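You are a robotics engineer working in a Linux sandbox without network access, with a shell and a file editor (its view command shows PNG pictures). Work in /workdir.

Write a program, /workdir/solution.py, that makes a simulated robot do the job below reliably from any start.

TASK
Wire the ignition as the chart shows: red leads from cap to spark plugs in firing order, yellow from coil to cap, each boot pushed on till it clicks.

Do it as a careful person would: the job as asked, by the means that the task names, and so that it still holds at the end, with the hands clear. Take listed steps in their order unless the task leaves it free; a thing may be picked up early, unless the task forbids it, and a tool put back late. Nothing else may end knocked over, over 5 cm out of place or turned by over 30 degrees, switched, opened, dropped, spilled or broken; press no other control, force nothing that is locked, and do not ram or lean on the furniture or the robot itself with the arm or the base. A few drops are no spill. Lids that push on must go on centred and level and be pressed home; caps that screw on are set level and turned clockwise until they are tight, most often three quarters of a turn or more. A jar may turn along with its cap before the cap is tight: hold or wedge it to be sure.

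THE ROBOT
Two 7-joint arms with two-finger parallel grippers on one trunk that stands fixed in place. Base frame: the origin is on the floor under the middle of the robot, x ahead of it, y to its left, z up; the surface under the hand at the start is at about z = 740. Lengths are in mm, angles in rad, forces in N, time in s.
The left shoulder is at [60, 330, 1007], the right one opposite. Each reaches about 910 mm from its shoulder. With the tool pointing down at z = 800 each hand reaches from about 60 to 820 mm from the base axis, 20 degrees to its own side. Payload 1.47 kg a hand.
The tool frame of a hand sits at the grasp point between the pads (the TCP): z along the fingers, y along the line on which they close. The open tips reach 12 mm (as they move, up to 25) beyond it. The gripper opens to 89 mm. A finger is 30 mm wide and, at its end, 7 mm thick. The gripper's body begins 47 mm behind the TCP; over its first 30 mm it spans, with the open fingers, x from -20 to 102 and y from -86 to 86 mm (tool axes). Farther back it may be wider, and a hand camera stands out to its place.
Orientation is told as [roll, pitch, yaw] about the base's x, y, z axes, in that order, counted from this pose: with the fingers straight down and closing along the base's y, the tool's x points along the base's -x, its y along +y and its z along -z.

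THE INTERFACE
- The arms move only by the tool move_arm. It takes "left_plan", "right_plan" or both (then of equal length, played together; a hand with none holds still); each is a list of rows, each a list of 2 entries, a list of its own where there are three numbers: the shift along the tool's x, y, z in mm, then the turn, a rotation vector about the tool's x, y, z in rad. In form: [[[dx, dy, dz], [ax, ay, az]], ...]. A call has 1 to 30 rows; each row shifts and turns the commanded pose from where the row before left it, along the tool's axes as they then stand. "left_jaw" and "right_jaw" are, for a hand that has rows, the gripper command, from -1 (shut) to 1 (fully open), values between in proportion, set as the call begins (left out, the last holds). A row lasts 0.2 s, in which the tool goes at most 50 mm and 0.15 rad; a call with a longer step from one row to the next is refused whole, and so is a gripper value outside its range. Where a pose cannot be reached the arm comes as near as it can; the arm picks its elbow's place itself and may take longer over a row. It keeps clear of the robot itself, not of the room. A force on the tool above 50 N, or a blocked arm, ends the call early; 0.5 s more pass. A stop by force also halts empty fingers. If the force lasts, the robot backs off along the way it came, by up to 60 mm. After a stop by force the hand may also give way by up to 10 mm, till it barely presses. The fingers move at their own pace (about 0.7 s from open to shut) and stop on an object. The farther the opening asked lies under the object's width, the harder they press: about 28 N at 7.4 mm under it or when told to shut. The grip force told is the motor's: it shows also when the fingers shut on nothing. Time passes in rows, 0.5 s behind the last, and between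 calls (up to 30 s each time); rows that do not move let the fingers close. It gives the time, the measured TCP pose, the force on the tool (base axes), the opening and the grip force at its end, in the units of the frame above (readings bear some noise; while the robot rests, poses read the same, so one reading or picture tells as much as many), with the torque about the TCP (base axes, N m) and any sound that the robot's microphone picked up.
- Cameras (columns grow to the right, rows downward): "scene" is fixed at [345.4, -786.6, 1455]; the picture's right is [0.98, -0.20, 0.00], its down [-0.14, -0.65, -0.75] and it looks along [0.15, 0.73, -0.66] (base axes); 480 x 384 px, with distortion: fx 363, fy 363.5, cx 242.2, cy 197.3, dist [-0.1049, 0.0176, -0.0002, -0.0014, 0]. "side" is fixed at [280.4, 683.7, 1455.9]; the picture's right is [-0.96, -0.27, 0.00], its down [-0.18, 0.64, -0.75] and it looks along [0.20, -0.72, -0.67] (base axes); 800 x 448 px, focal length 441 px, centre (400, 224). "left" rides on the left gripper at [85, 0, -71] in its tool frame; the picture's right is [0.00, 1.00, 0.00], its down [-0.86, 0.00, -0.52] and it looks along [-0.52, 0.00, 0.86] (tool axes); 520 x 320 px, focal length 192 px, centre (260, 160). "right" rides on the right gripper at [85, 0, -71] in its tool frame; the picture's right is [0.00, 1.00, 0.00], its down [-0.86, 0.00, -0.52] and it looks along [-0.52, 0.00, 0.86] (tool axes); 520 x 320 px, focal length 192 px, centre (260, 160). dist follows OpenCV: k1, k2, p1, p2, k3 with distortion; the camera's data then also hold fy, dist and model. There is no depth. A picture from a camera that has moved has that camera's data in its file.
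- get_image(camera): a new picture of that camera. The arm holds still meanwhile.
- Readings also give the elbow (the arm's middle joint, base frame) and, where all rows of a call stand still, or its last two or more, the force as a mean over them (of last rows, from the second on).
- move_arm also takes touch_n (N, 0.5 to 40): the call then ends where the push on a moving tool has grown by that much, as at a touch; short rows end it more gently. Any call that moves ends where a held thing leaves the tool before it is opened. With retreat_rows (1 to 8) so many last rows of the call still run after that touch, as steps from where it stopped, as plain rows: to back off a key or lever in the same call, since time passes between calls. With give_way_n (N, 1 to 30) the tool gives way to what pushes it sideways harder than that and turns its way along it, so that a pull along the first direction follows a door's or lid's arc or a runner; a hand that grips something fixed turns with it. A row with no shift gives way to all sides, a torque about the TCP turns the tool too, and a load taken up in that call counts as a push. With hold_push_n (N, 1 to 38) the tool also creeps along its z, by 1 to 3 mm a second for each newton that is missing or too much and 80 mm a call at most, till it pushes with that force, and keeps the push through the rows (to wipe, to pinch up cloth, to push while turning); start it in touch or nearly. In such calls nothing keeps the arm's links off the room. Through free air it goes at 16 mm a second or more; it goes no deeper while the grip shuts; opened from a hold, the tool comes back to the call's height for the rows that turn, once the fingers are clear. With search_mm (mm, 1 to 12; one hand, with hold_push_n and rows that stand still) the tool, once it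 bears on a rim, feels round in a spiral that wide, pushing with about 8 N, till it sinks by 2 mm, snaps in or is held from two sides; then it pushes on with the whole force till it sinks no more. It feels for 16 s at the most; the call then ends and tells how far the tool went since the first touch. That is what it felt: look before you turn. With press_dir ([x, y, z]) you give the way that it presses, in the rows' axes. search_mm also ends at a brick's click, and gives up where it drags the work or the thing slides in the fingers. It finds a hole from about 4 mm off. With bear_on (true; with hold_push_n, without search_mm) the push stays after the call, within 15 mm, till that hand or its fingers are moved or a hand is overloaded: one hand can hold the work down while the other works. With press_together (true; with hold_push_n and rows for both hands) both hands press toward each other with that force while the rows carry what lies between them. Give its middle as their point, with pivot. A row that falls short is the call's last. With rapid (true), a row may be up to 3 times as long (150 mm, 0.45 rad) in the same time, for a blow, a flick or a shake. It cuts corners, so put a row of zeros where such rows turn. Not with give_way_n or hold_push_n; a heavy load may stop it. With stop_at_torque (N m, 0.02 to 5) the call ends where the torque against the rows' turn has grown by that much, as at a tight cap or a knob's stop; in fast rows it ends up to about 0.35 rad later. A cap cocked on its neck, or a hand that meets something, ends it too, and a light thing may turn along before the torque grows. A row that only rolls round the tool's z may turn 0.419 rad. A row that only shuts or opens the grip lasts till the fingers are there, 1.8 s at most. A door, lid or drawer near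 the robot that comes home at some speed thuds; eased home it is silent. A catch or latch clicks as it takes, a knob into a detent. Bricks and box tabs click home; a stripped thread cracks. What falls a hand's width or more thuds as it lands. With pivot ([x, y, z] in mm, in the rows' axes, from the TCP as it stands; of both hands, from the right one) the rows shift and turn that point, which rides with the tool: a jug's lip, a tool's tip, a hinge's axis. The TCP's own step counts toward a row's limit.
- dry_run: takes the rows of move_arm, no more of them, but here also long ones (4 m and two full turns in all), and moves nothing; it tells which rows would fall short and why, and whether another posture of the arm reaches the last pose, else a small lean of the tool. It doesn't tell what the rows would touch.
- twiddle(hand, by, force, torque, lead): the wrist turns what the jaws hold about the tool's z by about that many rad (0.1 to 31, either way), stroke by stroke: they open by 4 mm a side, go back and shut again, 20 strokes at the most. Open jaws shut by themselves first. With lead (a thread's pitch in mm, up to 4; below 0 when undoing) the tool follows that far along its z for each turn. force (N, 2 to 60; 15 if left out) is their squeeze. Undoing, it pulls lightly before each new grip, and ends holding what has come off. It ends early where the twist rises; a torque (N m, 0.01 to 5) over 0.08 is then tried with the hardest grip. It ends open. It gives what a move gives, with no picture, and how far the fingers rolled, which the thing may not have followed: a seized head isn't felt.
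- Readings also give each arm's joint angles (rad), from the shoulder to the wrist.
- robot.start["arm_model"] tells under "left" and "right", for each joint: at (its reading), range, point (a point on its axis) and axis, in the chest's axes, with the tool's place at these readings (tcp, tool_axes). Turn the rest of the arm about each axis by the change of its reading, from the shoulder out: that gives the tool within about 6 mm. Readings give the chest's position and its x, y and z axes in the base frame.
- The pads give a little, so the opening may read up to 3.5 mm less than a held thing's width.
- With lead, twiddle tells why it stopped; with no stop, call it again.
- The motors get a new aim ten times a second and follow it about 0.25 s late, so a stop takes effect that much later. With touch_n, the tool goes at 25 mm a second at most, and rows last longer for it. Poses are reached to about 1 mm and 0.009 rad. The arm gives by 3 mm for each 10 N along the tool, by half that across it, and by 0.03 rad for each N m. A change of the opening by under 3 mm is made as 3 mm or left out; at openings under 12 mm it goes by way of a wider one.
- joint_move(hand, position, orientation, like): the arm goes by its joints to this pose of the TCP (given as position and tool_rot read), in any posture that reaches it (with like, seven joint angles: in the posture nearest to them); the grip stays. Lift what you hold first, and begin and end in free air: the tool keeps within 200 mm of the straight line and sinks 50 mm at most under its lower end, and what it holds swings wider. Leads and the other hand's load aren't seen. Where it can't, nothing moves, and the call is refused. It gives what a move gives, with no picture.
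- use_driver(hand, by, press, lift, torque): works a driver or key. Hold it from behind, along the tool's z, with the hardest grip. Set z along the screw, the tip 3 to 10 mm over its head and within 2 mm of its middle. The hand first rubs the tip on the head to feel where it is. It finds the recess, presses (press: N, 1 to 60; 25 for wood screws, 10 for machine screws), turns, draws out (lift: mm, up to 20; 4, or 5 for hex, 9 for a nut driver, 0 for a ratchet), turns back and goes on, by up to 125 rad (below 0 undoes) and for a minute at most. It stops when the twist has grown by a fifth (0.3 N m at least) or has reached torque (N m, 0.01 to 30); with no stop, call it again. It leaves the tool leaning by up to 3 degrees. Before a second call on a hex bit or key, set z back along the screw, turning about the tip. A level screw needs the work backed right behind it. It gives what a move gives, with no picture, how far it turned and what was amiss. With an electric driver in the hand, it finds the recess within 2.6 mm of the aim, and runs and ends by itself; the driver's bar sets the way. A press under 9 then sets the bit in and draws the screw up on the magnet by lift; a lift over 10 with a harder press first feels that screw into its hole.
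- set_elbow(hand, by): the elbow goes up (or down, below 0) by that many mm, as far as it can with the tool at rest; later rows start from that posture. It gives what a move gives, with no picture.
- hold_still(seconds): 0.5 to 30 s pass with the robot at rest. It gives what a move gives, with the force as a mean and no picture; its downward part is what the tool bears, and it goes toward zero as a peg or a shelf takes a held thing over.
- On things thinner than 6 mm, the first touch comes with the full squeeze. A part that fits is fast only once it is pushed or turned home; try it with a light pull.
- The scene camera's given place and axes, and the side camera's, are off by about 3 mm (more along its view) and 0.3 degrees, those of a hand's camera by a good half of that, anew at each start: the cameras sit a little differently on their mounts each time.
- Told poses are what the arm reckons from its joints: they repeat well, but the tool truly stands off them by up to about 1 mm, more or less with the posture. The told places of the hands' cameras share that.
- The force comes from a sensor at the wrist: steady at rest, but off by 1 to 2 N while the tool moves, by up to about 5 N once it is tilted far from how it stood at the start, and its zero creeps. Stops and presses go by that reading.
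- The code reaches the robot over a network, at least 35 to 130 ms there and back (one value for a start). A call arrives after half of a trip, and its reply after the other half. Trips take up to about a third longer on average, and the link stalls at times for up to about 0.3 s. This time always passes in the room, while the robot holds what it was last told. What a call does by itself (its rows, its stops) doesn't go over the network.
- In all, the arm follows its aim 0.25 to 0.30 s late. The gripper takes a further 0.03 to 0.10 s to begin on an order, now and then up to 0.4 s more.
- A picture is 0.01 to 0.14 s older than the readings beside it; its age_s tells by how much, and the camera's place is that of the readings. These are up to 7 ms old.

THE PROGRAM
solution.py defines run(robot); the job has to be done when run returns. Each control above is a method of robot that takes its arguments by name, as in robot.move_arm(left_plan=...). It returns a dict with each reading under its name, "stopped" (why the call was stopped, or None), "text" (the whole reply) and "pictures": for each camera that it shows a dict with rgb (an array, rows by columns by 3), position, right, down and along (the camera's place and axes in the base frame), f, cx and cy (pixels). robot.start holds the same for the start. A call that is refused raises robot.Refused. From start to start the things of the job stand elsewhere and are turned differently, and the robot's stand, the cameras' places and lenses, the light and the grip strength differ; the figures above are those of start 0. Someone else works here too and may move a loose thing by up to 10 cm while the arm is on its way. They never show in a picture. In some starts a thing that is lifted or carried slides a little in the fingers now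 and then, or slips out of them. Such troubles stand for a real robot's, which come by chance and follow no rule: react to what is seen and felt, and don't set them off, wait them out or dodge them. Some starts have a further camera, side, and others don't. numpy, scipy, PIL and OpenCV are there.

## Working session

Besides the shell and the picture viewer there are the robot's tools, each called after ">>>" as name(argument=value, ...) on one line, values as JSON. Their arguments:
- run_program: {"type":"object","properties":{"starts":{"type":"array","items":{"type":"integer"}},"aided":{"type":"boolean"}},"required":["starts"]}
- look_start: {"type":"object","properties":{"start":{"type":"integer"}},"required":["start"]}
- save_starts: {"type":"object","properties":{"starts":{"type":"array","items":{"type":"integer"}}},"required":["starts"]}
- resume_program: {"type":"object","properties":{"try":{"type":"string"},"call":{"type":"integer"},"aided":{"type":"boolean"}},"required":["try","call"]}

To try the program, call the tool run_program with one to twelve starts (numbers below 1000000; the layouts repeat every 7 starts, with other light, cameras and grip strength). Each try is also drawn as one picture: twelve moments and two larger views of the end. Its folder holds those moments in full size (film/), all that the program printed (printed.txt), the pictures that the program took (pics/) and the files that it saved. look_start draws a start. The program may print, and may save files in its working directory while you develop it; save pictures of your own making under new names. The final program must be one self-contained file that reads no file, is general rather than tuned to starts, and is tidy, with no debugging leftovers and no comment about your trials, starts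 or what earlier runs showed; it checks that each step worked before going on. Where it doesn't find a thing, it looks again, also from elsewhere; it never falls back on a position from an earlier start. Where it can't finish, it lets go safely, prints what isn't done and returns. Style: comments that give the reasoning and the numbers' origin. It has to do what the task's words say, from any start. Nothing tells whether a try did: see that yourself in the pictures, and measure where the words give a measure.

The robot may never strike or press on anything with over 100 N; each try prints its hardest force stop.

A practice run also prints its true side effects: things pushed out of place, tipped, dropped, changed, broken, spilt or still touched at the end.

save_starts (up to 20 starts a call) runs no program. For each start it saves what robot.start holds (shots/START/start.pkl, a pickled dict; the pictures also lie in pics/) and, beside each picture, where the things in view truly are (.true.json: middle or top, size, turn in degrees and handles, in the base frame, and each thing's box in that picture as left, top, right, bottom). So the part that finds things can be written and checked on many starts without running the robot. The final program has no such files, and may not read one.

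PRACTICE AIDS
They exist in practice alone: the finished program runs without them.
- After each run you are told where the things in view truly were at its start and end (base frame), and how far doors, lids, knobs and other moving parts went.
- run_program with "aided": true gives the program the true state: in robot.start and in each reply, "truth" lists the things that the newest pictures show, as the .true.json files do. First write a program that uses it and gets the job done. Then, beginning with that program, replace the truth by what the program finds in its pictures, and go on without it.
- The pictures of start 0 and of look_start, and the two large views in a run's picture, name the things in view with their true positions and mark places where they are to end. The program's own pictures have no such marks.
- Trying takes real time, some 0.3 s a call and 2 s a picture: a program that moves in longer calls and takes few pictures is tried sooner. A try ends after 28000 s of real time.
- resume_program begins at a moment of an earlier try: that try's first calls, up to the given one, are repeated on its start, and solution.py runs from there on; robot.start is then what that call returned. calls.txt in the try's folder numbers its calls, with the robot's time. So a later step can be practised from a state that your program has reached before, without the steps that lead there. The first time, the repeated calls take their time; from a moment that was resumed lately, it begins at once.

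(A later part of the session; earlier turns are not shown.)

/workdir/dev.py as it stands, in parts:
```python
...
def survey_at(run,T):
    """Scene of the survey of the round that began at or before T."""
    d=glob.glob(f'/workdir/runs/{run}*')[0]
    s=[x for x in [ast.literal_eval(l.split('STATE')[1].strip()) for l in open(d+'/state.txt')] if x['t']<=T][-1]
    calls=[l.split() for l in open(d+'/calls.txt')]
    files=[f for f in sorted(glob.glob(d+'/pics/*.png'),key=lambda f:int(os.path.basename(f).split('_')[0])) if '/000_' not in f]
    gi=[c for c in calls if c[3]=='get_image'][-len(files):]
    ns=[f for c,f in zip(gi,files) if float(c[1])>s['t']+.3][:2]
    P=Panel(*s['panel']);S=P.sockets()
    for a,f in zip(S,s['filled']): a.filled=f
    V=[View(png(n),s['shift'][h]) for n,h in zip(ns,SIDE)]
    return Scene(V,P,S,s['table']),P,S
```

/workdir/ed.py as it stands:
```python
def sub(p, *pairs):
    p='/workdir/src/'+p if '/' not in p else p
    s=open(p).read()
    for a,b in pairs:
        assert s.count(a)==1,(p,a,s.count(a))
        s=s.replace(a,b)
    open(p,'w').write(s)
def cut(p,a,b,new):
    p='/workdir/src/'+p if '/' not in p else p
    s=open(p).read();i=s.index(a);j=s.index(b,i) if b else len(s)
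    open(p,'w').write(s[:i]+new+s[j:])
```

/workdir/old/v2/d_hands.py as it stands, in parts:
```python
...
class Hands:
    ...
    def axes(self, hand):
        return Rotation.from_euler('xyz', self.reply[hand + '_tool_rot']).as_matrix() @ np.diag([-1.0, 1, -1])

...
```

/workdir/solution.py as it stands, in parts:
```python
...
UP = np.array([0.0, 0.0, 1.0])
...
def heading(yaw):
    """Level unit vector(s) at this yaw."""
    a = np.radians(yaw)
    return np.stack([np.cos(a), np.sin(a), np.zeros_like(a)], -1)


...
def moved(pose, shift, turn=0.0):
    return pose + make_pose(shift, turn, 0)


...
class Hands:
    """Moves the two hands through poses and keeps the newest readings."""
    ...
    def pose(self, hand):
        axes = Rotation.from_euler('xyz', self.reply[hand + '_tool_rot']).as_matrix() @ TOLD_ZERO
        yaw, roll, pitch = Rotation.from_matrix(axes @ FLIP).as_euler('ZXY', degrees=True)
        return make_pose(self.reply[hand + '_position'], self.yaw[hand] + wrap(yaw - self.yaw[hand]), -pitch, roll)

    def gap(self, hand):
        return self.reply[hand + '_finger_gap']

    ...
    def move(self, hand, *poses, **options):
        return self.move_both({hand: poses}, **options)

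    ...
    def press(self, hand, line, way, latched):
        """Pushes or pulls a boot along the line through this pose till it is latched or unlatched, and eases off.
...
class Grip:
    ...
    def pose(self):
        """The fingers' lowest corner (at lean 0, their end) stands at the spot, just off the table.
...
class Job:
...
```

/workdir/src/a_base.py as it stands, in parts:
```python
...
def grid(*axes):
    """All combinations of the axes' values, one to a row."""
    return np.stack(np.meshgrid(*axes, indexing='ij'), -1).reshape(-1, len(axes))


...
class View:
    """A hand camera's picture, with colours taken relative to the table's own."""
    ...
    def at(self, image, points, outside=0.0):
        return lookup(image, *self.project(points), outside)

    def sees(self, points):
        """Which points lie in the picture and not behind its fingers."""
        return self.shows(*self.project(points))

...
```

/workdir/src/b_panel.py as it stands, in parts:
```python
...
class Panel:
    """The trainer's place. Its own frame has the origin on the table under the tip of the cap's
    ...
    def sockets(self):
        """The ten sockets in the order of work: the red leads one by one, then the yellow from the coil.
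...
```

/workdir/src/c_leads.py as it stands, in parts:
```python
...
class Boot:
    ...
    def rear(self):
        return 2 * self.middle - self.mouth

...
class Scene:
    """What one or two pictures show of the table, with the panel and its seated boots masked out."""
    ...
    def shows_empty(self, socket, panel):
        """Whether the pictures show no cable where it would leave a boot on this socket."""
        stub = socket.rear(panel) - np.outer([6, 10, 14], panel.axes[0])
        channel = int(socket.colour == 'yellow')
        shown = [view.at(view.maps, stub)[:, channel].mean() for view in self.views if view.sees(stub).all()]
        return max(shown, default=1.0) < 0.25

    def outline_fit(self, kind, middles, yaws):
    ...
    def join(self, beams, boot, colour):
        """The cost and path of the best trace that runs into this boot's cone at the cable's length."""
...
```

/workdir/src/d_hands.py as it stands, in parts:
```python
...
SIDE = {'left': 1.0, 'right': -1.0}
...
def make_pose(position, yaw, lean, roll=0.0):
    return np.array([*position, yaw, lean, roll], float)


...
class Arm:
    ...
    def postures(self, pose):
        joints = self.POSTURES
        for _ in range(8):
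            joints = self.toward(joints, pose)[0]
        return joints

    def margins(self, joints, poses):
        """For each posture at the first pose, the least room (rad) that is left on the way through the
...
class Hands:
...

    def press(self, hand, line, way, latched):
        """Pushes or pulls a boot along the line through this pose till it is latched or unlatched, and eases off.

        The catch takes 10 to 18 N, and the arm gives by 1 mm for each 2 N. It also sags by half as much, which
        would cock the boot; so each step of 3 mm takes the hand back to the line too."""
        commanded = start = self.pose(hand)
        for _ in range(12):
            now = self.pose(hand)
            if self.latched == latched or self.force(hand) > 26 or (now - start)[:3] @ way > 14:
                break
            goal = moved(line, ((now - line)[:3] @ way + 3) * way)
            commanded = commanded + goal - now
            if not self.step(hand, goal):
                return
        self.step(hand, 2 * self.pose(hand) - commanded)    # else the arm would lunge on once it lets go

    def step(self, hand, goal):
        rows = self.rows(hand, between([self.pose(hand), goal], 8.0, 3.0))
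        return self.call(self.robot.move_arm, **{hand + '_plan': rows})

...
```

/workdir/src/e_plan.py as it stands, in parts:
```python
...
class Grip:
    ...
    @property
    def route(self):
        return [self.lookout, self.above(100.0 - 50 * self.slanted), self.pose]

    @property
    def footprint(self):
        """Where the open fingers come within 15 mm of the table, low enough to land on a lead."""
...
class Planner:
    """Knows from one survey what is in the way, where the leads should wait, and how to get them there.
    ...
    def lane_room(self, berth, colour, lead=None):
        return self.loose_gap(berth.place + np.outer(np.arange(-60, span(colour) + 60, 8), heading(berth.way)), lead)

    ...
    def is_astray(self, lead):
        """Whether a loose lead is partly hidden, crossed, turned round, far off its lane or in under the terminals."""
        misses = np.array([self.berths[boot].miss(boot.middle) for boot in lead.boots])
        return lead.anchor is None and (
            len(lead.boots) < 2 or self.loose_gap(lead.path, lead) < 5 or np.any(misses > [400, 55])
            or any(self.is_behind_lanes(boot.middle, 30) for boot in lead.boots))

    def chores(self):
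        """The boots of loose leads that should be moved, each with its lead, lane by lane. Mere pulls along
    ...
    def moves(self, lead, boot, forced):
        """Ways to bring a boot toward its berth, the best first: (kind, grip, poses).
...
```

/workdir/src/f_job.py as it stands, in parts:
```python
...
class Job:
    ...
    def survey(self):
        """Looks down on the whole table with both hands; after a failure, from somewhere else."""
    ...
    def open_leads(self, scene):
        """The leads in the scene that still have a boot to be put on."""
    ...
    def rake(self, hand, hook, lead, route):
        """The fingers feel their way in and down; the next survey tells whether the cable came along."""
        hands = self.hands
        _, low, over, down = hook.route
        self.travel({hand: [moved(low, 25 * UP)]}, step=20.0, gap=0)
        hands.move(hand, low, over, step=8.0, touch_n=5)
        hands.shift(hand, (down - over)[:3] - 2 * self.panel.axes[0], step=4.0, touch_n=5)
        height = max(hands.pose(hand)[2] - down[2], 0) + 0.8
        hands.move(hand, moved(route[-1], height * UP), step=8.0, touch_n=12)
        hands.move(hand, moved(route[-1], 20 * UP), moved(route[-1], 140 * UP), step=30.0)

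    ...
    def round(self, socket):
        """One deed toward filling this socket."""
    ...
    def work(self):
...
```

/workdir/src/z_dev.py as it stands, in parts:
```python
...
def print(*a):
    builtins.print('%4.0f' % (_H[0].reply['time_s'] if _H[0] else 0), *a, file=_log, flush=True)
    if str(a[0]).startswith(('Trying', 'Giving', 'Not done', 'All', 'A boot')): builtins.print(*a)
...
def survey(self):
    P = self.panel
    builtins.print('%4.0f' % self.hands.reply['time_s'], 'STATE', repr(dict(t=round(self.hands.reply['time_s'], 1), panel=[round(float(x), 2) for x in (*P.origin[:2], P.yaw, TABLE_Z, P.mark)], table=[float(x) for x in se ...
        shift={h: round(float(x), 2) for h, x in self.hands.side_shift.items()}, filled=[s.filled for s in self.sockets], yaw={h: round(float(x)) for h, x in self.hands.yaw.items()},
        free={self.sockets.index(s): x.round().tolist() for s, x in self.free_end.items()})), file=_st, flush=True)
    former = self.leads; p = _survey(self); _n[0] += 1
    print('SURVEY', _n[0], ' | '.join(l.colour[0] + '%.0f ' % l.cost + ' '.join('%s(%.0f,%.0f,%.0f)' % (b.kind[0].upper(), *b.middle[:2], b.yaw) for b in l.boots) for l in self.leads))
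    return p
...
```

View /workdir/v/a.png

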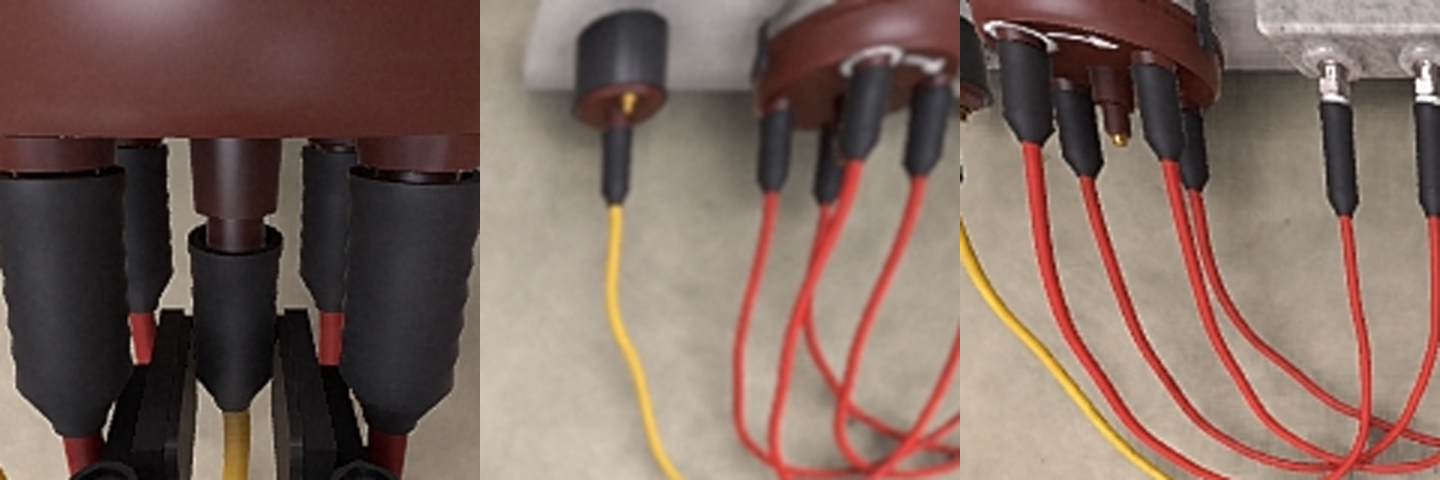

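```bash
cd /workdir && cat > exp28.py <<'P'

def run(robot):
    job = Job(robot); H = job.hands; H.yaw = {'left': 0., 'right': 0.}; hand = 'right'
    np.set_printoptions(precision=1, suppress=True)
    def tell(tag=''):
        r = robot.get_image(camera=hand); p = H.pose(hand)
        T = [t for t in r.get('truth') or [] if 'boot' in t['name']]
        t = min(T, key=lambda t: np.linalg.norm(t['centre'] - p[:3] - [16, 7, -18]))
        print(tag, p, H.gap(hand), H.reply[hand + '_wrist_force'], H.reply[hand + '_wrist_torque'], t['centre'], t['tilt'], H.reply.get('heard'))
    inward = heading(0.23); aim = moved(H.pose(hand), 10 * inward)
    tell('start')
    H.move(hand, moved(aim, 28 * inward), step=5.0, touch_n=8); tell('touch')
    _s = Hands.step
    def step(s, h, g):
        ok = _s(s, h, g); tell(); return ok
    Hands.step = step
    H.press(hand, aim, inward, latched=True)
P
cat src/[a-y]_*.py exp28.py > solution.py; python3 -m py_compile solution.py
```

```text
(no output)
```

>>> resume_program(try="048_start59", call=360, aided=true)

```text
start 59: the program ran to its end; ended at 648 s after 21 calls; force stops 0; side effects: ig lead coil b is still touched; picture: runs/051_start59/film.png
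truly, at the start (base frame, mm): red plug lead middle [319.0, 9.0, 745.0]; short boot middle [317.0, 269.0, 750.0], turned -180.0 degrees; long boot middle [321.0, -260.0, 749.0], turned 0.0 degrees; red plug lead middle [375.0, -92.0, 745.0]; short boot middle [384.0, 168.0, 750.0], turned 178.0 degrees; long boot middle [367.0, -360.0, 749.0], turned -2.0 degrees; red plug lead middle [562.0, -98.0, 745.0]; short boot middle [571.0, 162.0, 750.0], turned 178.0 degrees; long boot middle [552.0, -367.0, 749.0], turned -4.0 degrees; red plug lead middle [461.0, -13.0, 745.0]; short boot middle [463.0, 247.0, 750.0], turned 180.0 degrees; long boot middle [461.0, -282.0, 749.0], turned 0.0 degrees; yellow coil lead middle [529.0, -76.0, 745.0]; short boot middle [516.0, 109.0, 750.0], turned 7.0 degrees; short boot middle [537.0, -261.0, 750.0], turned 4.0 degrees
truly, at the end (base frame, mm): red plug lead middle [435.0, -15.0, 793.0]; short boot middle [570.0, 40.0, 859.0], turned 83.0 degrees; long boot middle [560.0, -90.0, 801.0], turned -99.0 degrees; red plug lead middle [437.0, -90.0, 784.0]; short boot middle [570.0, -10.0, 837.0], turned 66.0 degrees; long boot middle [560.0, -202.0, 801.0], turned -96.0 degrees; red plug lead middle [443.0, -120.0, 766.0]; short boot middle [570.0, 11.0, 788.0], turned 84.0 degrees; long boot middle [560.0, -258.0, 802.0], turned 92.0 degrees; red plug lead middle [436.0, -32.0, 774.0]; short boot middle [570.0, 60.0, 809.0], turned -33.0 degrees; long boot middle [559.0, -146.0, 802.0], turned -92.0 degrees; yellow coil lead middle [465.0, 91.0, 803.0]; short boot middle [564.0, 155.0, 802.0], turned -99.0 degrees; short boot middle [557.0, 26.0, 822.0], turned -115.0 degrees; black pulley middle [455.0, 845.0, 753.0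], turned -90.0 degrees
start [509.3  18.8 841.4   0.6  14.6  23.4] 19.1 [0.2, 0.0, -0.3] [-0.05, 0.04, -0.02] [525.0, 27.0, 824.0] 90 None
touch [528.2  18.2 840.6   0.5  14.4  23.3] 19.1 [0.7, -0.6, 0.1] [-0.04, 0.09, 0.0] [544.0, 27.0, 822.0] 95 None
 [529.   18.5 841.    0.7  14.7  23.1] 19.1 [-3.0, -2.4, -0.1] [-0.07, 0.08, -0.06] [545.0, 27.0, 823.0] 95 None
 [530.6  18.2 840.6   0.3  14.3  23.4] 19.1 [-6.1, -4.4, -0.3] [-0.1, 0.19, -0.15] [548.0, 26.0, 822.0] 95 None
 [533.3  17.3 840.3   0.4  14.8  23.5] 19.1 [-6.3, -5.0, -1.0] [-0.19, 0.21, -0.19] [549.0, 26.0, 822.0] 95 None
 [536.   17.5 840.8   0.1  14.3  23.3] 19.1 [-8.6, -7.6, -0.5] [-0.21, 0.22, -0.26] [552.0, 26.0, 822.0] 95 None
 [536.9  17.5 840.3   0.4  14.2  23. ] 19.1 [-11.8, -11.2, 1.0] [-0.21, 0.28, -0.32] [553.0, 26.0, 822.0] 96 None
 [537.7  17.8 839.8   0.4  14.5  23.5] 19.1 [-14.6, -12.6, 0.2] [-0.23, 0.35, -0.36] [554.0, 26.0, 822.0] 97 None
 [538.5  18.3 839.5   0.2  14.1  23.4] 19.6 [-19.3, -15.2, 0.1] [-0.32, 0.49, -0.41] [554.0, 27.0, 821.0] 98 None
 [541.4  18.2 840.    0.5  14.1  23. ] 19.6 [-18.8, -15.3, -2.4] [-0.32, 0.52, -0.38] [557.0, 26.0, 822.0] 99 snap
 [541.4  18.  840.    0.3  14.4  22.8] 19.1 [-0.3, -2.0, -1.9] [-0.11, 0.15, -0.03] [557.0, 26.0, 822.0] 98 None
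```

```bash
cd /workdir && python3 - <<'P'
from ed import *
cut('d_hands.py','    def press(self, hand, line, way, latched):','    def step(self, hand, goal):','''    def press(self, hand, line, way, latched):
        """Pushes or pulls a boot along the line through this pose till it is latched or unlatched, and eases off.

        The catch takes 10 to 18 N, and the arm gives by 1 mm for each 2 N. It also sags by half as much, which
        would cock the boot; so each step of 3 mm takes the hand back to the line too. But the terminal may
        stand a little off that line, so the hand yields by that same 1 mm for each 2 N from the side."""
        commanded = start = self.pose(hand)
        for _ in range(12):
            now, force = self.pose(hand), np.array(self.reply[hand + '_wrist_force'])
            if self.latched == latched or self.force(hand) > 30 or (now - start)[:3] @ way > 14:
                break
            goal = moved(line, ((now - line)[:3] @ way + 3) * way + (force - (force @ way) * way) / 2)
            commanded = commanded + goal - now
            if not self.step(hand, goal):
                return
        self.step(hand, 2 * self.pose(hand) - commanded)    # else the arm would lunge on once it lets go

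''')
P
cat src/[a-y]_*.py exp28.py > solution.py; python3 -m py_compile solution.py
```

```text
(no output)
```

>>> resume_program(try="048_start59", call=360, aided=true)

```text
start 59: the program ran to its end; ended at 647 s after 19 calls; force stops 0; side effects: ig lead coil b is still touched; ig lead1 a is still touched; picture: runs/052_start59/film.png
truly, at the start (base frame, mm): red plug lead middle [319.0, 9.0, 745.0]; short boot middle [317.0, 269.0, 750.0], turned -180.0 degrees; long boot middle [321.0, -260.0, 749.0], turned 0.0 degrees; red plug lead middle [375.0, -92.0, 745.0]; short boot middle [384.0, 168.0, 750.0], turned 178.0 degrees; long boot middle [367.0, -360.0, 749.0], turned -2.0 degrees; red plug lead middle [562.0, -98.0, 745.0]; short boot middle [571.0, 162.0, 750.0], turned 178.0 degrees; long boot middle [552.0, -367.0, 749.0], turned -4.0 degrees; red plug lead middle [461.0, -13.0, 745.0]; short boot middle [463.0, 247.0, 750.0], turned 180.0 degrees; long boot middle [461.0, -282.0, 749.0], turned 0.0 degrees; yellow coil lead middle [529.0, -76.0, 745.0]; short boot middle [516.0, 109.0, 750.0], turned 7.0 degrees; short boot middle [537.0, -261.0, 750.0], turned 4.0 degrees
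truly, at the end (base frame, mm): red plug lead middle [435.0, -15.0, 794.0]; short boot middle [570.0, 40.0, 859.0], turned 83.0 degrees; long boot middle [560.0, -90.0, 801.0], turned -99.0 degrees; red plug lead middle [437.0, -91.0, 784.0]; short boot middle [570.0, -10.0, 837.0], turned 67.0 degrees; long boot middle [560.0, -202.0, 801.0], turned -96.0 degrees; red plug lead middle [443.0, -120.0, 766.0]; short boot middle [570.0, 11.0, 788.0], turned 84.0 degrees; long boot middle [560.0, -258.0, 802.0], turned 92.0 degrees; red plug lead middle [436.0, -32.0, 774.0]; short boot middle [570.0, 60.0, 809.0], turned -33.0 degrees; long boot middle [559.0, -146.0, 802.0], turned -92.0 degrees; yellow coil lead middle [465.0, 89.0, 805.0]; short boot middle [564.0, 155.0, 802.0], turned -100.0 degrees; short boot middle [557.0, 25.0, 823.0], turned -105.0 degrees; black pulley middle [455.0, 845.0, 753.0], turned -90.0 degrees
start [509.3  18.8 841.4   0.6  14.6  23.4] 19.1 [0.2, 0.0, -0.3] [-0.05, 0.04, -0.02] [525.0, 27.0, 824.0] 90 None
touch [528.7  18.2 840.6   0.5  14.4  23.3] 19.1 [0.5, -0.8, 0.1] [-0.03, 0.08, -0.01] [545.0, 27.0, 822.0] 95 None
 [529.3  18.4 840.9   0.5  14.6  23.1] 19.1 [-2.1, -2.0, -0.9] [-0.04, 0.1, -0.04] [545.0, 27.0, 823.0] 95 None
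 [532.3  17.3 840.4   0.4  14.7  23.3] 19.1 [-3.3, -3.2, -1.9] [-0.11, 0.2, -0.1] [548.0, 26.0, 822.0] 95 None
 [535.   17.1 840.5   0.3  14.4  23.5] 19.1 [-4.2, -3.5, -0.2] [-0.09, 0.22, -0.07] [551.0, 26.0, 822.0] 95 None
 [535.9  17.  840.7   0.7  14.2  23.6] 19.1 [-7.2, -4.7, -0.3] [-0.11, 0.21, -0.12] [552.0, 26.0, 822.0] 95 None
 [536.5  17.1 840.5   0.5  14.5  23.1] 19.1 [-10.3, -4.8, 0.6] [-0.12, 0.24, -0.1] [553.0, 26.0, 822.0] 95 None
 [537.4  17.  840.4   0.8  14.5  23.4] 19.1 [-13.2, -5.8, -0.4] [-0.12, 0.3, -0.13] [553.0, 26.0, 822.0] 95 None
 [541.   16.7 840.7   0.9  14.6  23.5] 19.1 [-12.2, -3.9, -0.5] [-0.12, 0.27, -0.14] [557.0, 25.0, 823.0] 95 snap
 [541.   16.7 840.7   0.7  14.8  23.6] 19.1 [0.8, -0.2, -2.0] [0.0, 0.09, -0.03] [557.0, 25.0, 823.0] 95 None
```

```bash
cd /workdir && cat > t20.py <<'P'
import sys,glob,json,ast,cv2,numpy as np
exec(''.join(open(f).read() for f in sorted(glob.glob('src/[a-d]_*.py'))))
def load(d):
    fs=sorted(glob.glob(d+'/pics/*.png'),key=lambda f:int(f.split('/')[-1].split('_')[0]))
    fs=[f for f in fs if int(f.split('/')[-1].split('_')[0])>0]
    gi=[(int(c[0]),float(c[1])) for c in (l.split() for l in open(d+'/calls.txt')) if c[3]=='get_image']
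    return fs,gi,[i for i in range(len(fs)-1) if 'left' in fs[i] and 'right' in fs[i+1] and gi[i+1][0]==gi[i][0]+1][1:]
def view(f,s):
    j=json.load(open(f[:-4]+'.json')); j['rgb']=cv2.imread(f)[...,::-1]; return View(j,s)
def measure(fs,i,st):
    P=Panel(*st['panel']); S=P.sockets()
    sc=Scene([view(fs[i],st['shift']['left']),view(fs[i+1],st['shift']['right'])],P,S,st['table']); out=[]
    for s in S:
        stub=s.rear(P)-np.outer([6,10,14],P.axes[0]); body=s.tip-np.outer([4,8,12],P.axes[0]); ch=int(s.colour=='yellow')
        vs=[v for v in sc.views if v.sees(stub).all()]
        out.append((max([v.at(v.maps,stub)[:,ch].mean() for v in vs],default=1),max([v.at(v.maps,body)[:,2].mean() for v in vs],default=0),len(vs)))
    return out
R={True:[],False:[]}
for d in glob.glob('runs/049*')+glob.glob('runs/047*')+glob.glob('runs/038*'):
    fs,gi,S=load(d); sts=[ast.literal_eval(l.split('STATE')[1].strip()) for l in open(d+'/state.txt')]
    assert len(S)==len(sts),(d,len(S),len(sts))
    for i,st in zip(S,sts):
        if any(st['filled']):
            for k,(m,f) in enumerate(zip(measure(fs,i,st),st['filled'])): R[f].append((k,*m))
np.set_printoptions(precision=2,suppress=True)
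for f in R:
    a=np.array(R[f])
    for k in range(10):
        b=a[a[:,0]==k]
        if len(b): print(f,k,len(b),'cable',np.percentile(b[:,1],[0,50,100]),'bright',np.percentile(b[:,2],[0,50,100]),'views',b[:,3].min(),'empty %.2f'%np.mean((b[:,1]<.25)&(b[:,2]>.5)))
fs,gi,S=load('runs/048_start59'); st=ast.literal_eval(open('runs/049_start59/state.txt').readline().split('STATE')[1].strip())
for k in (16,17,18,43): print(k,np.array(measure(fs,S[k],st))[6])
P
python3 t20.py
```

```text
True 0 107 cable [0.7 1.  1. ] bright [0.22 0.36 0.9 ] views 2.0 empty 0.00
True 1 96 cable [0.81 1.   1.  ] bright [0.34 0.37 0.42] views 1.0 empty 0.00
True 2 83 cable [1. 1. 1.] bright [0.26 0.33 0.71] views 2.0 empty 0.00
True 3 70 cable [0.98 1.   1.  ] bright [0.33 0.36 0.4 ] views 2.0 empty 0.00
True 4 56 cable [1. 1. 1.] bright [0.28 0.34 0.4 ] views 2.0 empty 0.00
True 5 47 cable [0.95 1.   1.  ] bright [0.34 0.37 0.4 ] views 2.0 empty 0.00
True 6 36 cable [0.46 1.   1.  ] bright [0.31 0.36 0.4 ] views 2.0 empty 0.00
True 7 27 cable [1. 1. 1.] bright [0.31 0.34 0.4 ] views 2.0 empty 0.00
True 8 9 cable [0.9 1.  1. ] bright [0.34 0.37 0.41] views 2.0 empty 0.00
True 9 7 cable [0.83 1.   1.  ] bright [0.33 0.6  0.75] views 2.0 empty 0.00
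False 1 11 cable [0. 0. 0.] bright [0.88 0.9  0.9 ] views 1.0 empty 1.00
False 2 24 cable [0. 0. 0.] bright [0.78 0.82 0.89] views 2.0 empty 1.00
False 3 37 cable [0. 0. 0.] bright [0.78 0.85 0.89] views 2.0 empty 1.00
False 4 51 cable [0.   0.03 0.27] bright [0.65 0.75 0.84] views 2.0 empty 0.92
False 5 60 cable [0. 0. 0.] bright [0.78 0.84 0.9 ] views 2.0 empty 1.00
False 6 71 cable [0.   0.01 0.14] bright [0.35 0.54 0.78] views 2.0 empty 0.54
False 7 80 cable [0.   0.   0.01] bright [0.79 0.85 0.9 ] views 2.0 empty 1.00
False 8 98 cable [0.   0.01 0.04] bright [0.87 0.9  0.9 ] views 2.0 empty 1.00
False 9 100 cable [0.01 0.03 0.12] bright [0.57 0.77 0.9 ] views 2.0 empty 1.00
16 [1.   0.36 2.  ]
17 [0.16 0.36 2.  ]
18 [0.25 0.37 2.  ]
43 [0.   0.32 2.  ]
```

```bash
cd /workdir && sed -e 's|out.append((max(\[v.at(v.maps,stub)\[:,ch\].mean() for v in vs\],default=1),|out.append((max([v.at(v.maps,stub+a*P.axes[1])[:,ch].mean() for v in vs for a in (-3,0,3)],default=1),|' -e 's|np.outer(\[6,10,14\]|np.outer([3,6,9]|' -e "s|(b\[:,1\]<.25)&(b\[:,2\]>.5)|(b[:,1]<.4)|" t20.py > t21.py; python3 t21.py | cut -c1-48,75-
```

```text
True 0 107 cable [0.99 1.   1.  ] bright [0.22 00.00
True 1 96 cable [0.93 1.   1.  ] bright [0.34 0..00
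True 2 83 cable [0.99 1.   1.  ] bright [0.26 0..00
True 3 70 cable [0.99 1.   1.  ] bright [0.33 0..00
True 4 56 cable [1. 1. 1.] bright [0.28 0.34 0.4
True 5 47 cable [0.97 1.   1.  ] bright [0.34 0..00
True 6 36 cable [1. 1. 1.] bright [0.31 0.36 0.4
True 7 27 cable [0.99 1.   1.  ] bright [0.31 0..00
True 8 9 cable [1. 1. 1.] bright [0.34 0.37 0.41
True 9 7 cable [1. 1. 1.] bright [0.33 0.6  0.75
False 1 11 cable [0. 0. 0.] bright [0.88 0.9  0.
False 2 24 cable [0.   0.   0.01] bright [0.78 01.00
False 3 37 cable [0.   0.   0.01] bright [0.78 01.00
False 4 51 cable [0.   0.   0.05] bright [0.65 01.00
False 5 60 cable [0.   0.   0.01] bright [0.78 01.00
False 6 71 cable [0.   0.06 0.28] bright [0.35 01.00
False 7 80 cable [0.   0.   0.01] bright [0.79 01.00
False 8 98 cable [0.   0.02 0.04] bright [0.87 01.00
False 9 100 cable [0.01 0.05 0.17] bright [0.57  1.00
16 [1.   0.36 2.  ]
17 [0.92 0.36 2.  ]
18 [0.86 0.37 2.  ]
43 [0.39 0.32 2.  ]
```

```bash
cd /workdir && sed -e 's|(-3,0,3)|(-5,0,5)|' -e 's|np.outer(\[3,6,9\]|np.outer([2,4,6]|' t21.py > t22.py; python3 t22.py | sed 's/bright.*empty/ /' | tr '\n' ';'; python3 off.py 048_start66 '[1,2,3,4,5,6,7,8,9,10,11,12,13,14,15]' >/dev/null
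```

```text
True 0 107 cable [0.98 1.   1.  ]   0.00;True 1 96 cable [0.78 1.   1.  ]   0.00;True 2 83 cable [0.99 1.   1.  ]   0.00;True 3 70 cable [0.99 1.   1.  ]   0.00;True 4 56 cable [1. 1. 1.]   0.00;True 5 47 cable [0.97 1.   1.  ]   0.00;True 6 36 cable [1. 1. 1.]   0.00;True 7 27 cable [0.99 1.   1.  ]   0.00;True 8 9 cable [1. 1. 1.]   0.00;True 9 7 cable [0.98 1.   1.  ]   0.00;False 1 11 cable [0. 0. 0.]   1.00;False 2 24 cable [0.   0.   0.01]   1.00;False 3 37 cable [0.   0.   0.01]   1.00;False 4 51 cable [0.   0.01 0.06]   1.00;False 5 60 cable [0.   0.   0.02]   1.00;False 6 71 cable [0.   0.14 0.42]   0.97;False 7 80 cable [0.   0.   0.02]   1.00;False 8 98 cable [0.   0.02 0.05]   1.00;False 9 100 cable [0.01 0.04 0.13]   1.00;16 [1.   0.36 2.  ];17 [1.   0.36 2.  ];18 [1.   0.37 2.  ];43 [0.97 0.32 2.  ];
```

View /workdir/v/a.png

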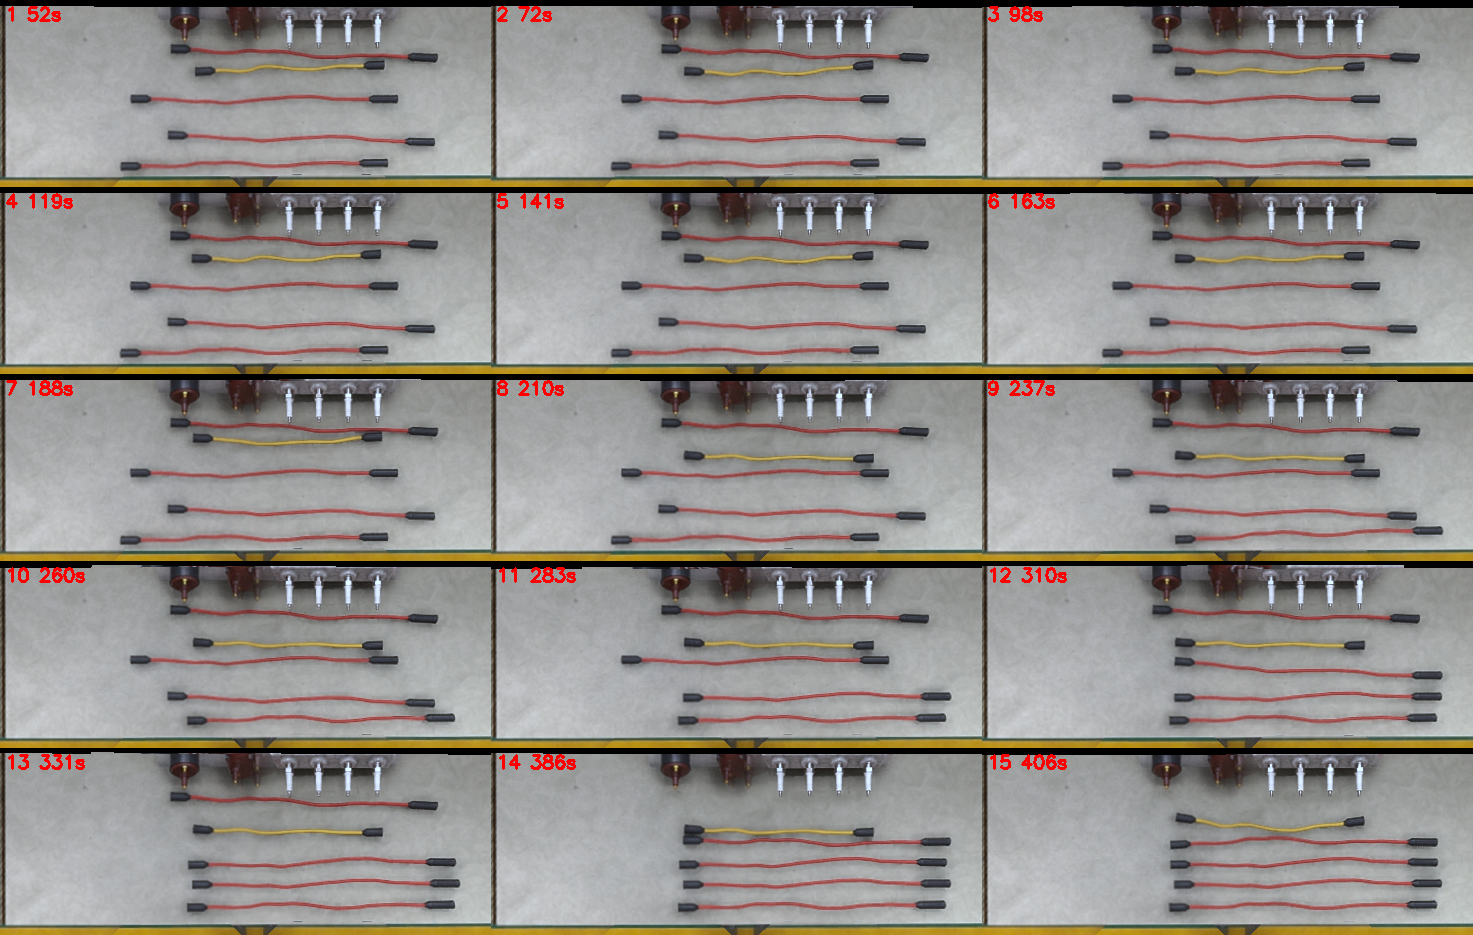

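```bash
cd /workdir && python3 - <<'P'
from ed import *
sub('c_leads.py',('''        """Whether the pictures show no cable where it would leave a boot on this socket."""
        stub = socket.rear(panel) - np.outer([6, 10, 14], panel.axes[0])
        channel = int(socket.colour == 'yellow')
        shown = [view.at(view.maps, stub)[:, channel].mean() for view in self.views if view.sees(stub).all()]
        return max(shown, default=1.0) < 0.25
''','''        """Whether the pictures show no cable where it would leave a boot on this socket, even a slanting one."""
        stubs = socket.rear(panel) + grid([-5, 0, 5], [-2, -4, -6]) @ panel.axes[[1, 0]]
        channel = int(socket.colour == 'yellow')
        shown = [view.at(view.maps, stubs)[:, channel].reshape(3, 3).mean(1).max()
                 for view in self.views if view.sees(stubs).all()]
        return max(shown, default=1.0) < 0.5
'''))
P
ls shots | head -30 | tr '\n' ' '; cat > t23.py <<'P'
import sys,glob,json,ast,cv2,pickle,numpy as np
exec(''.join(open(f).read() for f in sorted(glob.glob('src/[a-y]_*.py'))))
src=open('t20.py').read(); exec(src[src.index('def load'):src.index('def measure')])
np.set_printoptions(precision=0,suppress=True)
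run,ref=sys.argv[1:3]
fs,gi,S=load(glob.glob(f'runs/{run}*')[0]); st=ast.literal_eval(open(glob.glob(f'runs/{ref}*')[0]+'/state.txt').readline().split('STATE')[1].strip())
class R: start=pickle.load(open('shots/3/start.pkl','rb'))
job=Job(R); job.panel=P=Panel(*st['panel']); job.sockets=P.sockets(); job.table=st['table']
for k in eval(sys.argv[3]):
    i=S[k]; sc=Scene([view(fs[i],st['shift']['left']),view(fs[i+1],st['shift']['right'])],P,job.sockets,job.table)
    job.leads=job.open_leads(sc); pl=Planner(sc,job.leads,P,job.sockets,[],0)
    print('SURVEY',k,' | '.join(l.colour[0]+'%.0f '%l.cost+' '.join('%s(%.0f,%.0f,%.0f)'%(b.kind[0].upper(),*b.middle[:2],b.yaw) for b in l.boots) for l in job.leads))
    for lead,boot in pl.chores()[:int(sys.argv[4]) if len(sys.argv)>4 else 1]:
        print('  chore',lead.colour,boot.middle[:2],'astray',pl.is_astray(lead),'room %.0f'%pl.lane_room(pl.goal(lead,boot),lead.colour,lead))
        for n,(kind,grip,route) in zip(range(5),pl.moves(lead,boot,False)):
            out=[]
            for hand in SIDE:
                arm=job.hands.arms[hand]; p=make_pose((355,170*SIDE[hand],1090),0,22)
                out.append('%.2f'%arm.margins(arm.postures(p),[p,*grip.route,*route]).max())
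            print('    ',kind,grip.spot[:2],round(grip.yaw),grip.lean,bool(grip.boot),route[-1][:4],out)
P
python3 t23.py 048_start66 049_start66 '[0,1,4,8]'; grep -m3 -E "SURVEY|lift|rake" runs/049_start66/log.txt | cut -c1-230
```

```text
0 1 10 11 12 13 14 15 16 17 18 19 2 3 4 5 6 7 8 9 SURVEY 0 r1 S(572,163,86) L(553,-367,-92) | r1 L(463,-281,-90) S(463,250,88) | r1 S(384,170,88) L(369,-360,-92) | r1 S(316,271,90) L(323,-260,-88) | y1 S(517,111,93) S(539,-261,-84)
  chore yellow [517. 111.] astray True room 218
     rake [534.  73.] 0 58.0 False [479.  73. 766.   0.] ['0.35', '0.30']
     rake [534.  57.] 0 58.0 False [479.  57. 766.   0.] ['0.35', '0.29']
     rake [534.  41.] 0 58.0 False [479.  41. 766.   0.] ['0.34', '0.29']
     rake [535.  25.] 0 58.0 False [481.  25. 766.   0.] ['0.28', '0.28']
     rake [538.   9.] 0 58.0 False [484.   9. 766.   0.] ['0.27', '0.27']
SURVEY 1 r-7 S(571,164,89) L(552,-366,-92) | r-7 S(463,250,89) L(462,-281,-90) | r-7 S(384,170,86) L(369,-361,-92) | y-7 S(523,110,90) S(536,-261,-86) | r-7 L(323,-259,-89) S(316,271,90)
  chore yellow [523. 110.] astray True room 218
     rake [538.  72.] 0 58.0 False [479.  72. 766.   0.] ['0.35', '0.30']
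     rake [538.  56.] 0 58.0 False [479.  56. 766.   0.] ['0.35', '0.29']
     rake [538.  40.] 0 58.0 False [479.  40. 766.   0.] ['0.35', '0.29']
     rake [538.  24.] 0 58.0 False [479.  24. 766.   0.] ['0.28', '0.28']
     rake [541.   9.] 0 58.0 False [482.   8. 766.   0.] ['0.27', '0.27']
SURVEY 4 r-7 S(463,250,88) L(463,-281,-88) | r-7 S(572,164,88) L(553,-366,-92) | r-7 L(323,-260,-90) S(317,271,90) | r-7 L(369,-361,-91) S(384,170,88) | y-7 S(522,117,87) S(531,-254,-86)
  chore yellow [522. 117.] astray True room 218
     rake [535.  79.] 0 58.0 False [480.  79. 766.   0.] ['0.35', '0.30']
     rake [534.  63.] 0 58.0 False [479.  63. 766.   0.] ['0.35', '0.30']
     rake [533.  48.] 0 58.0 False [478.  47. 766.   0.] ['0.35', '0.29']
     rake [532.  32.] 0 58.0 False [482.  31. 766.   0.] ['0.30', '0.28']
     rake [534.  16.] 0 58.0 False [483.  15. 766.   0.] ['0.27', '0.28']
SURVEY 8 r-7 L(462,-281,-89) S(463,250,89) | r-7 S(572,164,88) L(552,-366,-93) | r-7 L(369,-361,-91) S(384,170,87) | r-7 L(322,-259,-89) S(317,271,89) | y1 S(494,-258,-87) S(500,114,86)
  chore yellow [500. 114.] astray True room 217
     lift [500. 118.] 86 0.0 True [347. 480. 774. 167.] ['0.23', '-0.20']
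     lift [500. 118.] -94 0.0 True [347. 480. 774. -13.] ['0.35', '-0.20']
     lift [493. -20.] -94 0.0 False [482. 448. 766. -13.] ['0.27', '-0.24']
     lift [493. -20.] 86 0.0 False [482. 448. 766. 167.] ['0.17', '-0.24']
     lift [493. -36.] -88 0.0 False [497. 444. 766. -13.] ['0.25', '-0.14']
  29 SURVEY 1 r1 L(463,-281,-88) S(463,250,89) | r1 S(572,164,87) L(553,-366,-93) | r1 L(323,-260,-89) S(316,272,90) | r1 L(369,-361,-92) S(384,170,87) | y1 S(517,110,91) S(539,-260,-86)
  38 rake left yellow by None  [533.  72.] 0 58.0 [478.  72. 766.   0.]
  52 SURVEY 2 y-8 S(534,111,92) S(548,-261,-89) | r-7 S(463,250,88) L(462,-281,-90) | r-7 S(384,170,87) L(369,-360,-90) | r-7 S(572,164,89) L(552,-366,-93) | r-7 S(316,272,91) L(323,-260,-90)
```

```bash
cd /workdir && cat > t24.py <<'P'
import re,glob,sys,numpy as np
def leads(l):
    return [(p.strip()[0],[tuple(map(float,m)) for m in re.findall(r'[SL]\((-?\d+),(-?\d+),(-?\d+)\)',p)]) for p in l.split(None,3)[3].split('|')] if len(l.split())>3 else []
for f in sorted(glob.glob('runs/0[3-9]*/log.txt')):
    if f[5:8]<sys.argv[1]: continue
    L=open(f).read().split('\n')
    for i,l in enumerate(L):
        if re.match(r' *\d+ rake',l):
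            col=l.split()[3][0]; x,y=map(float,re.search(r'by None +\[ *(-?[\d.]+) +(-?[\d.]+)',l).groups())
            a=leads([m for m in L[:i] if 'SURVEY' in m][-1]); j=next((j for j in range(i,len(L)) if 'SURVEY' in L[j]),None)
            if j is None: continue
            B=[np.array(b[:2]) for c,bs in a if c==col for b in bs if b[0]>490]; b=min(B,key=lambda b:np.hypot(*(b-[x,y]))) if B else np.zeros(2)
            A=[np.array(q[:2]) for c,bs in leads(L[j]) if c==col for q in bs]; n=min(A,key=lambda q:abs(q[1]-b[1])*2+abs(q[0]-b[0])*.5)
            t=[re.sub(r'\s+',' ',m)[10:] for m in L[i:j] if 'touch' in m]
            print(f[5:16],col,(x,y),'d%.0f'%np.hypot(*(b-[x,y])),b,'->',n,[re.findall(r'-?[\d.]+',m)[0:3:2]+re.findall(r'-?[\d.]+',m)[6:9:2] for m in t])
P
python3 t24.py 031 | sed "s/'//g" | cut -c1-150
```

```text
032_start38 y (532.0, 73.0) d40 [516. 110.] -> [478. 111.] []
033_start3/ y (534.0, 72.0) d41 [518. 110.] -> [524. 111.] [[520.1, 772., 518.8, 765.5]]
033_start3/ y (540.0, 73.0) d41 [524. 111.] -> [543. 109.] [[526.6, 772.1, 525., 765.5]]
033_start3/ y (556.0, 71.0) d40 [543. 109.] -> [472. 111.] []
035_start10 y (533.0, 69.0) d42 [516. 107.] -> [521. 111.] [[519.7, 772.7, 518.2, 765.5]]
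035_start10 y (536.0, 70.0) d44 [521. 111.] -> [483. 113.] []
036_start12 r (576.0, 68.0) d38 [568. 105.] -> [581. 104.] [[563., 772.3, 561.7, 765.4]]
036_start12 r (577.0, 68.0) d39 [568. 106.] -> [469. 108.] []
038_start52 y (532.0, 72.0) d42 [515. 110.] -> [478. 113.] []
047_start3/ y (535.0, 70.0) d44 [517. 110.] -> [483. 113.] []
047_start6/ y (591.0, 291.0) d42 [574. 329.] -> [452. 317.] [[579.2, 773.3, 577.7, 766.3]]
049_start59 y (533.0, 74.0) d41 [517. 112.] -> [484. 114.] []
049_start66 y (533.0, 72.0) d41 [517. 110.] -> [534. 111.] [[519.3, 771.7, 517.2, 764.5]]
049_start66 y (550.0, 73.0) d41 [534. 111.] -> [483. 112.] []
```

```bash
cd /workdir && python3 - <<'P'
from ed import *
sub('e_plan.py',('''    def route(self):
        return [moved(self.pose, height * UP - back * heading(self.yaw))
                for back, height in ((80, 120), (80, 12), (0, 12), (0, 0))]
''','''    def route(self):
        """In over the cable, which stands up to 13 mm high near a boot, and down behind it."""
        return [moved(self.pose, height * UP - back * heading(self.yaw))
                for back, height in ((80, 120), (80, 18), (8, 18), (0, 13), (0, 0))]
'''))
sub('f_job.py',("        _, low, over, down = hook.route\n","        _, low, near, over, down = hook.route\n"),
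("hands.move(hand, low, over, step=8.0, touch_n=5)","hands.move(hand, low, near, over, step=8.0, touch_n=5)"))
P
cat > exp29.py <<'P'

class Done(Exception): pass
_rk = Job.rake; _cnt = [0]
def rake(self, *a):
    _rk(self, *a); self.survey(); raise Done
Job.rake = rake
def run(robot):
    try: Job(robot).work()
    except Done: pass
P
cat src/[a-z]_*.py exp29.py > solution.py; python3 -m py_compile solution.py
```

```text
(no output)
```

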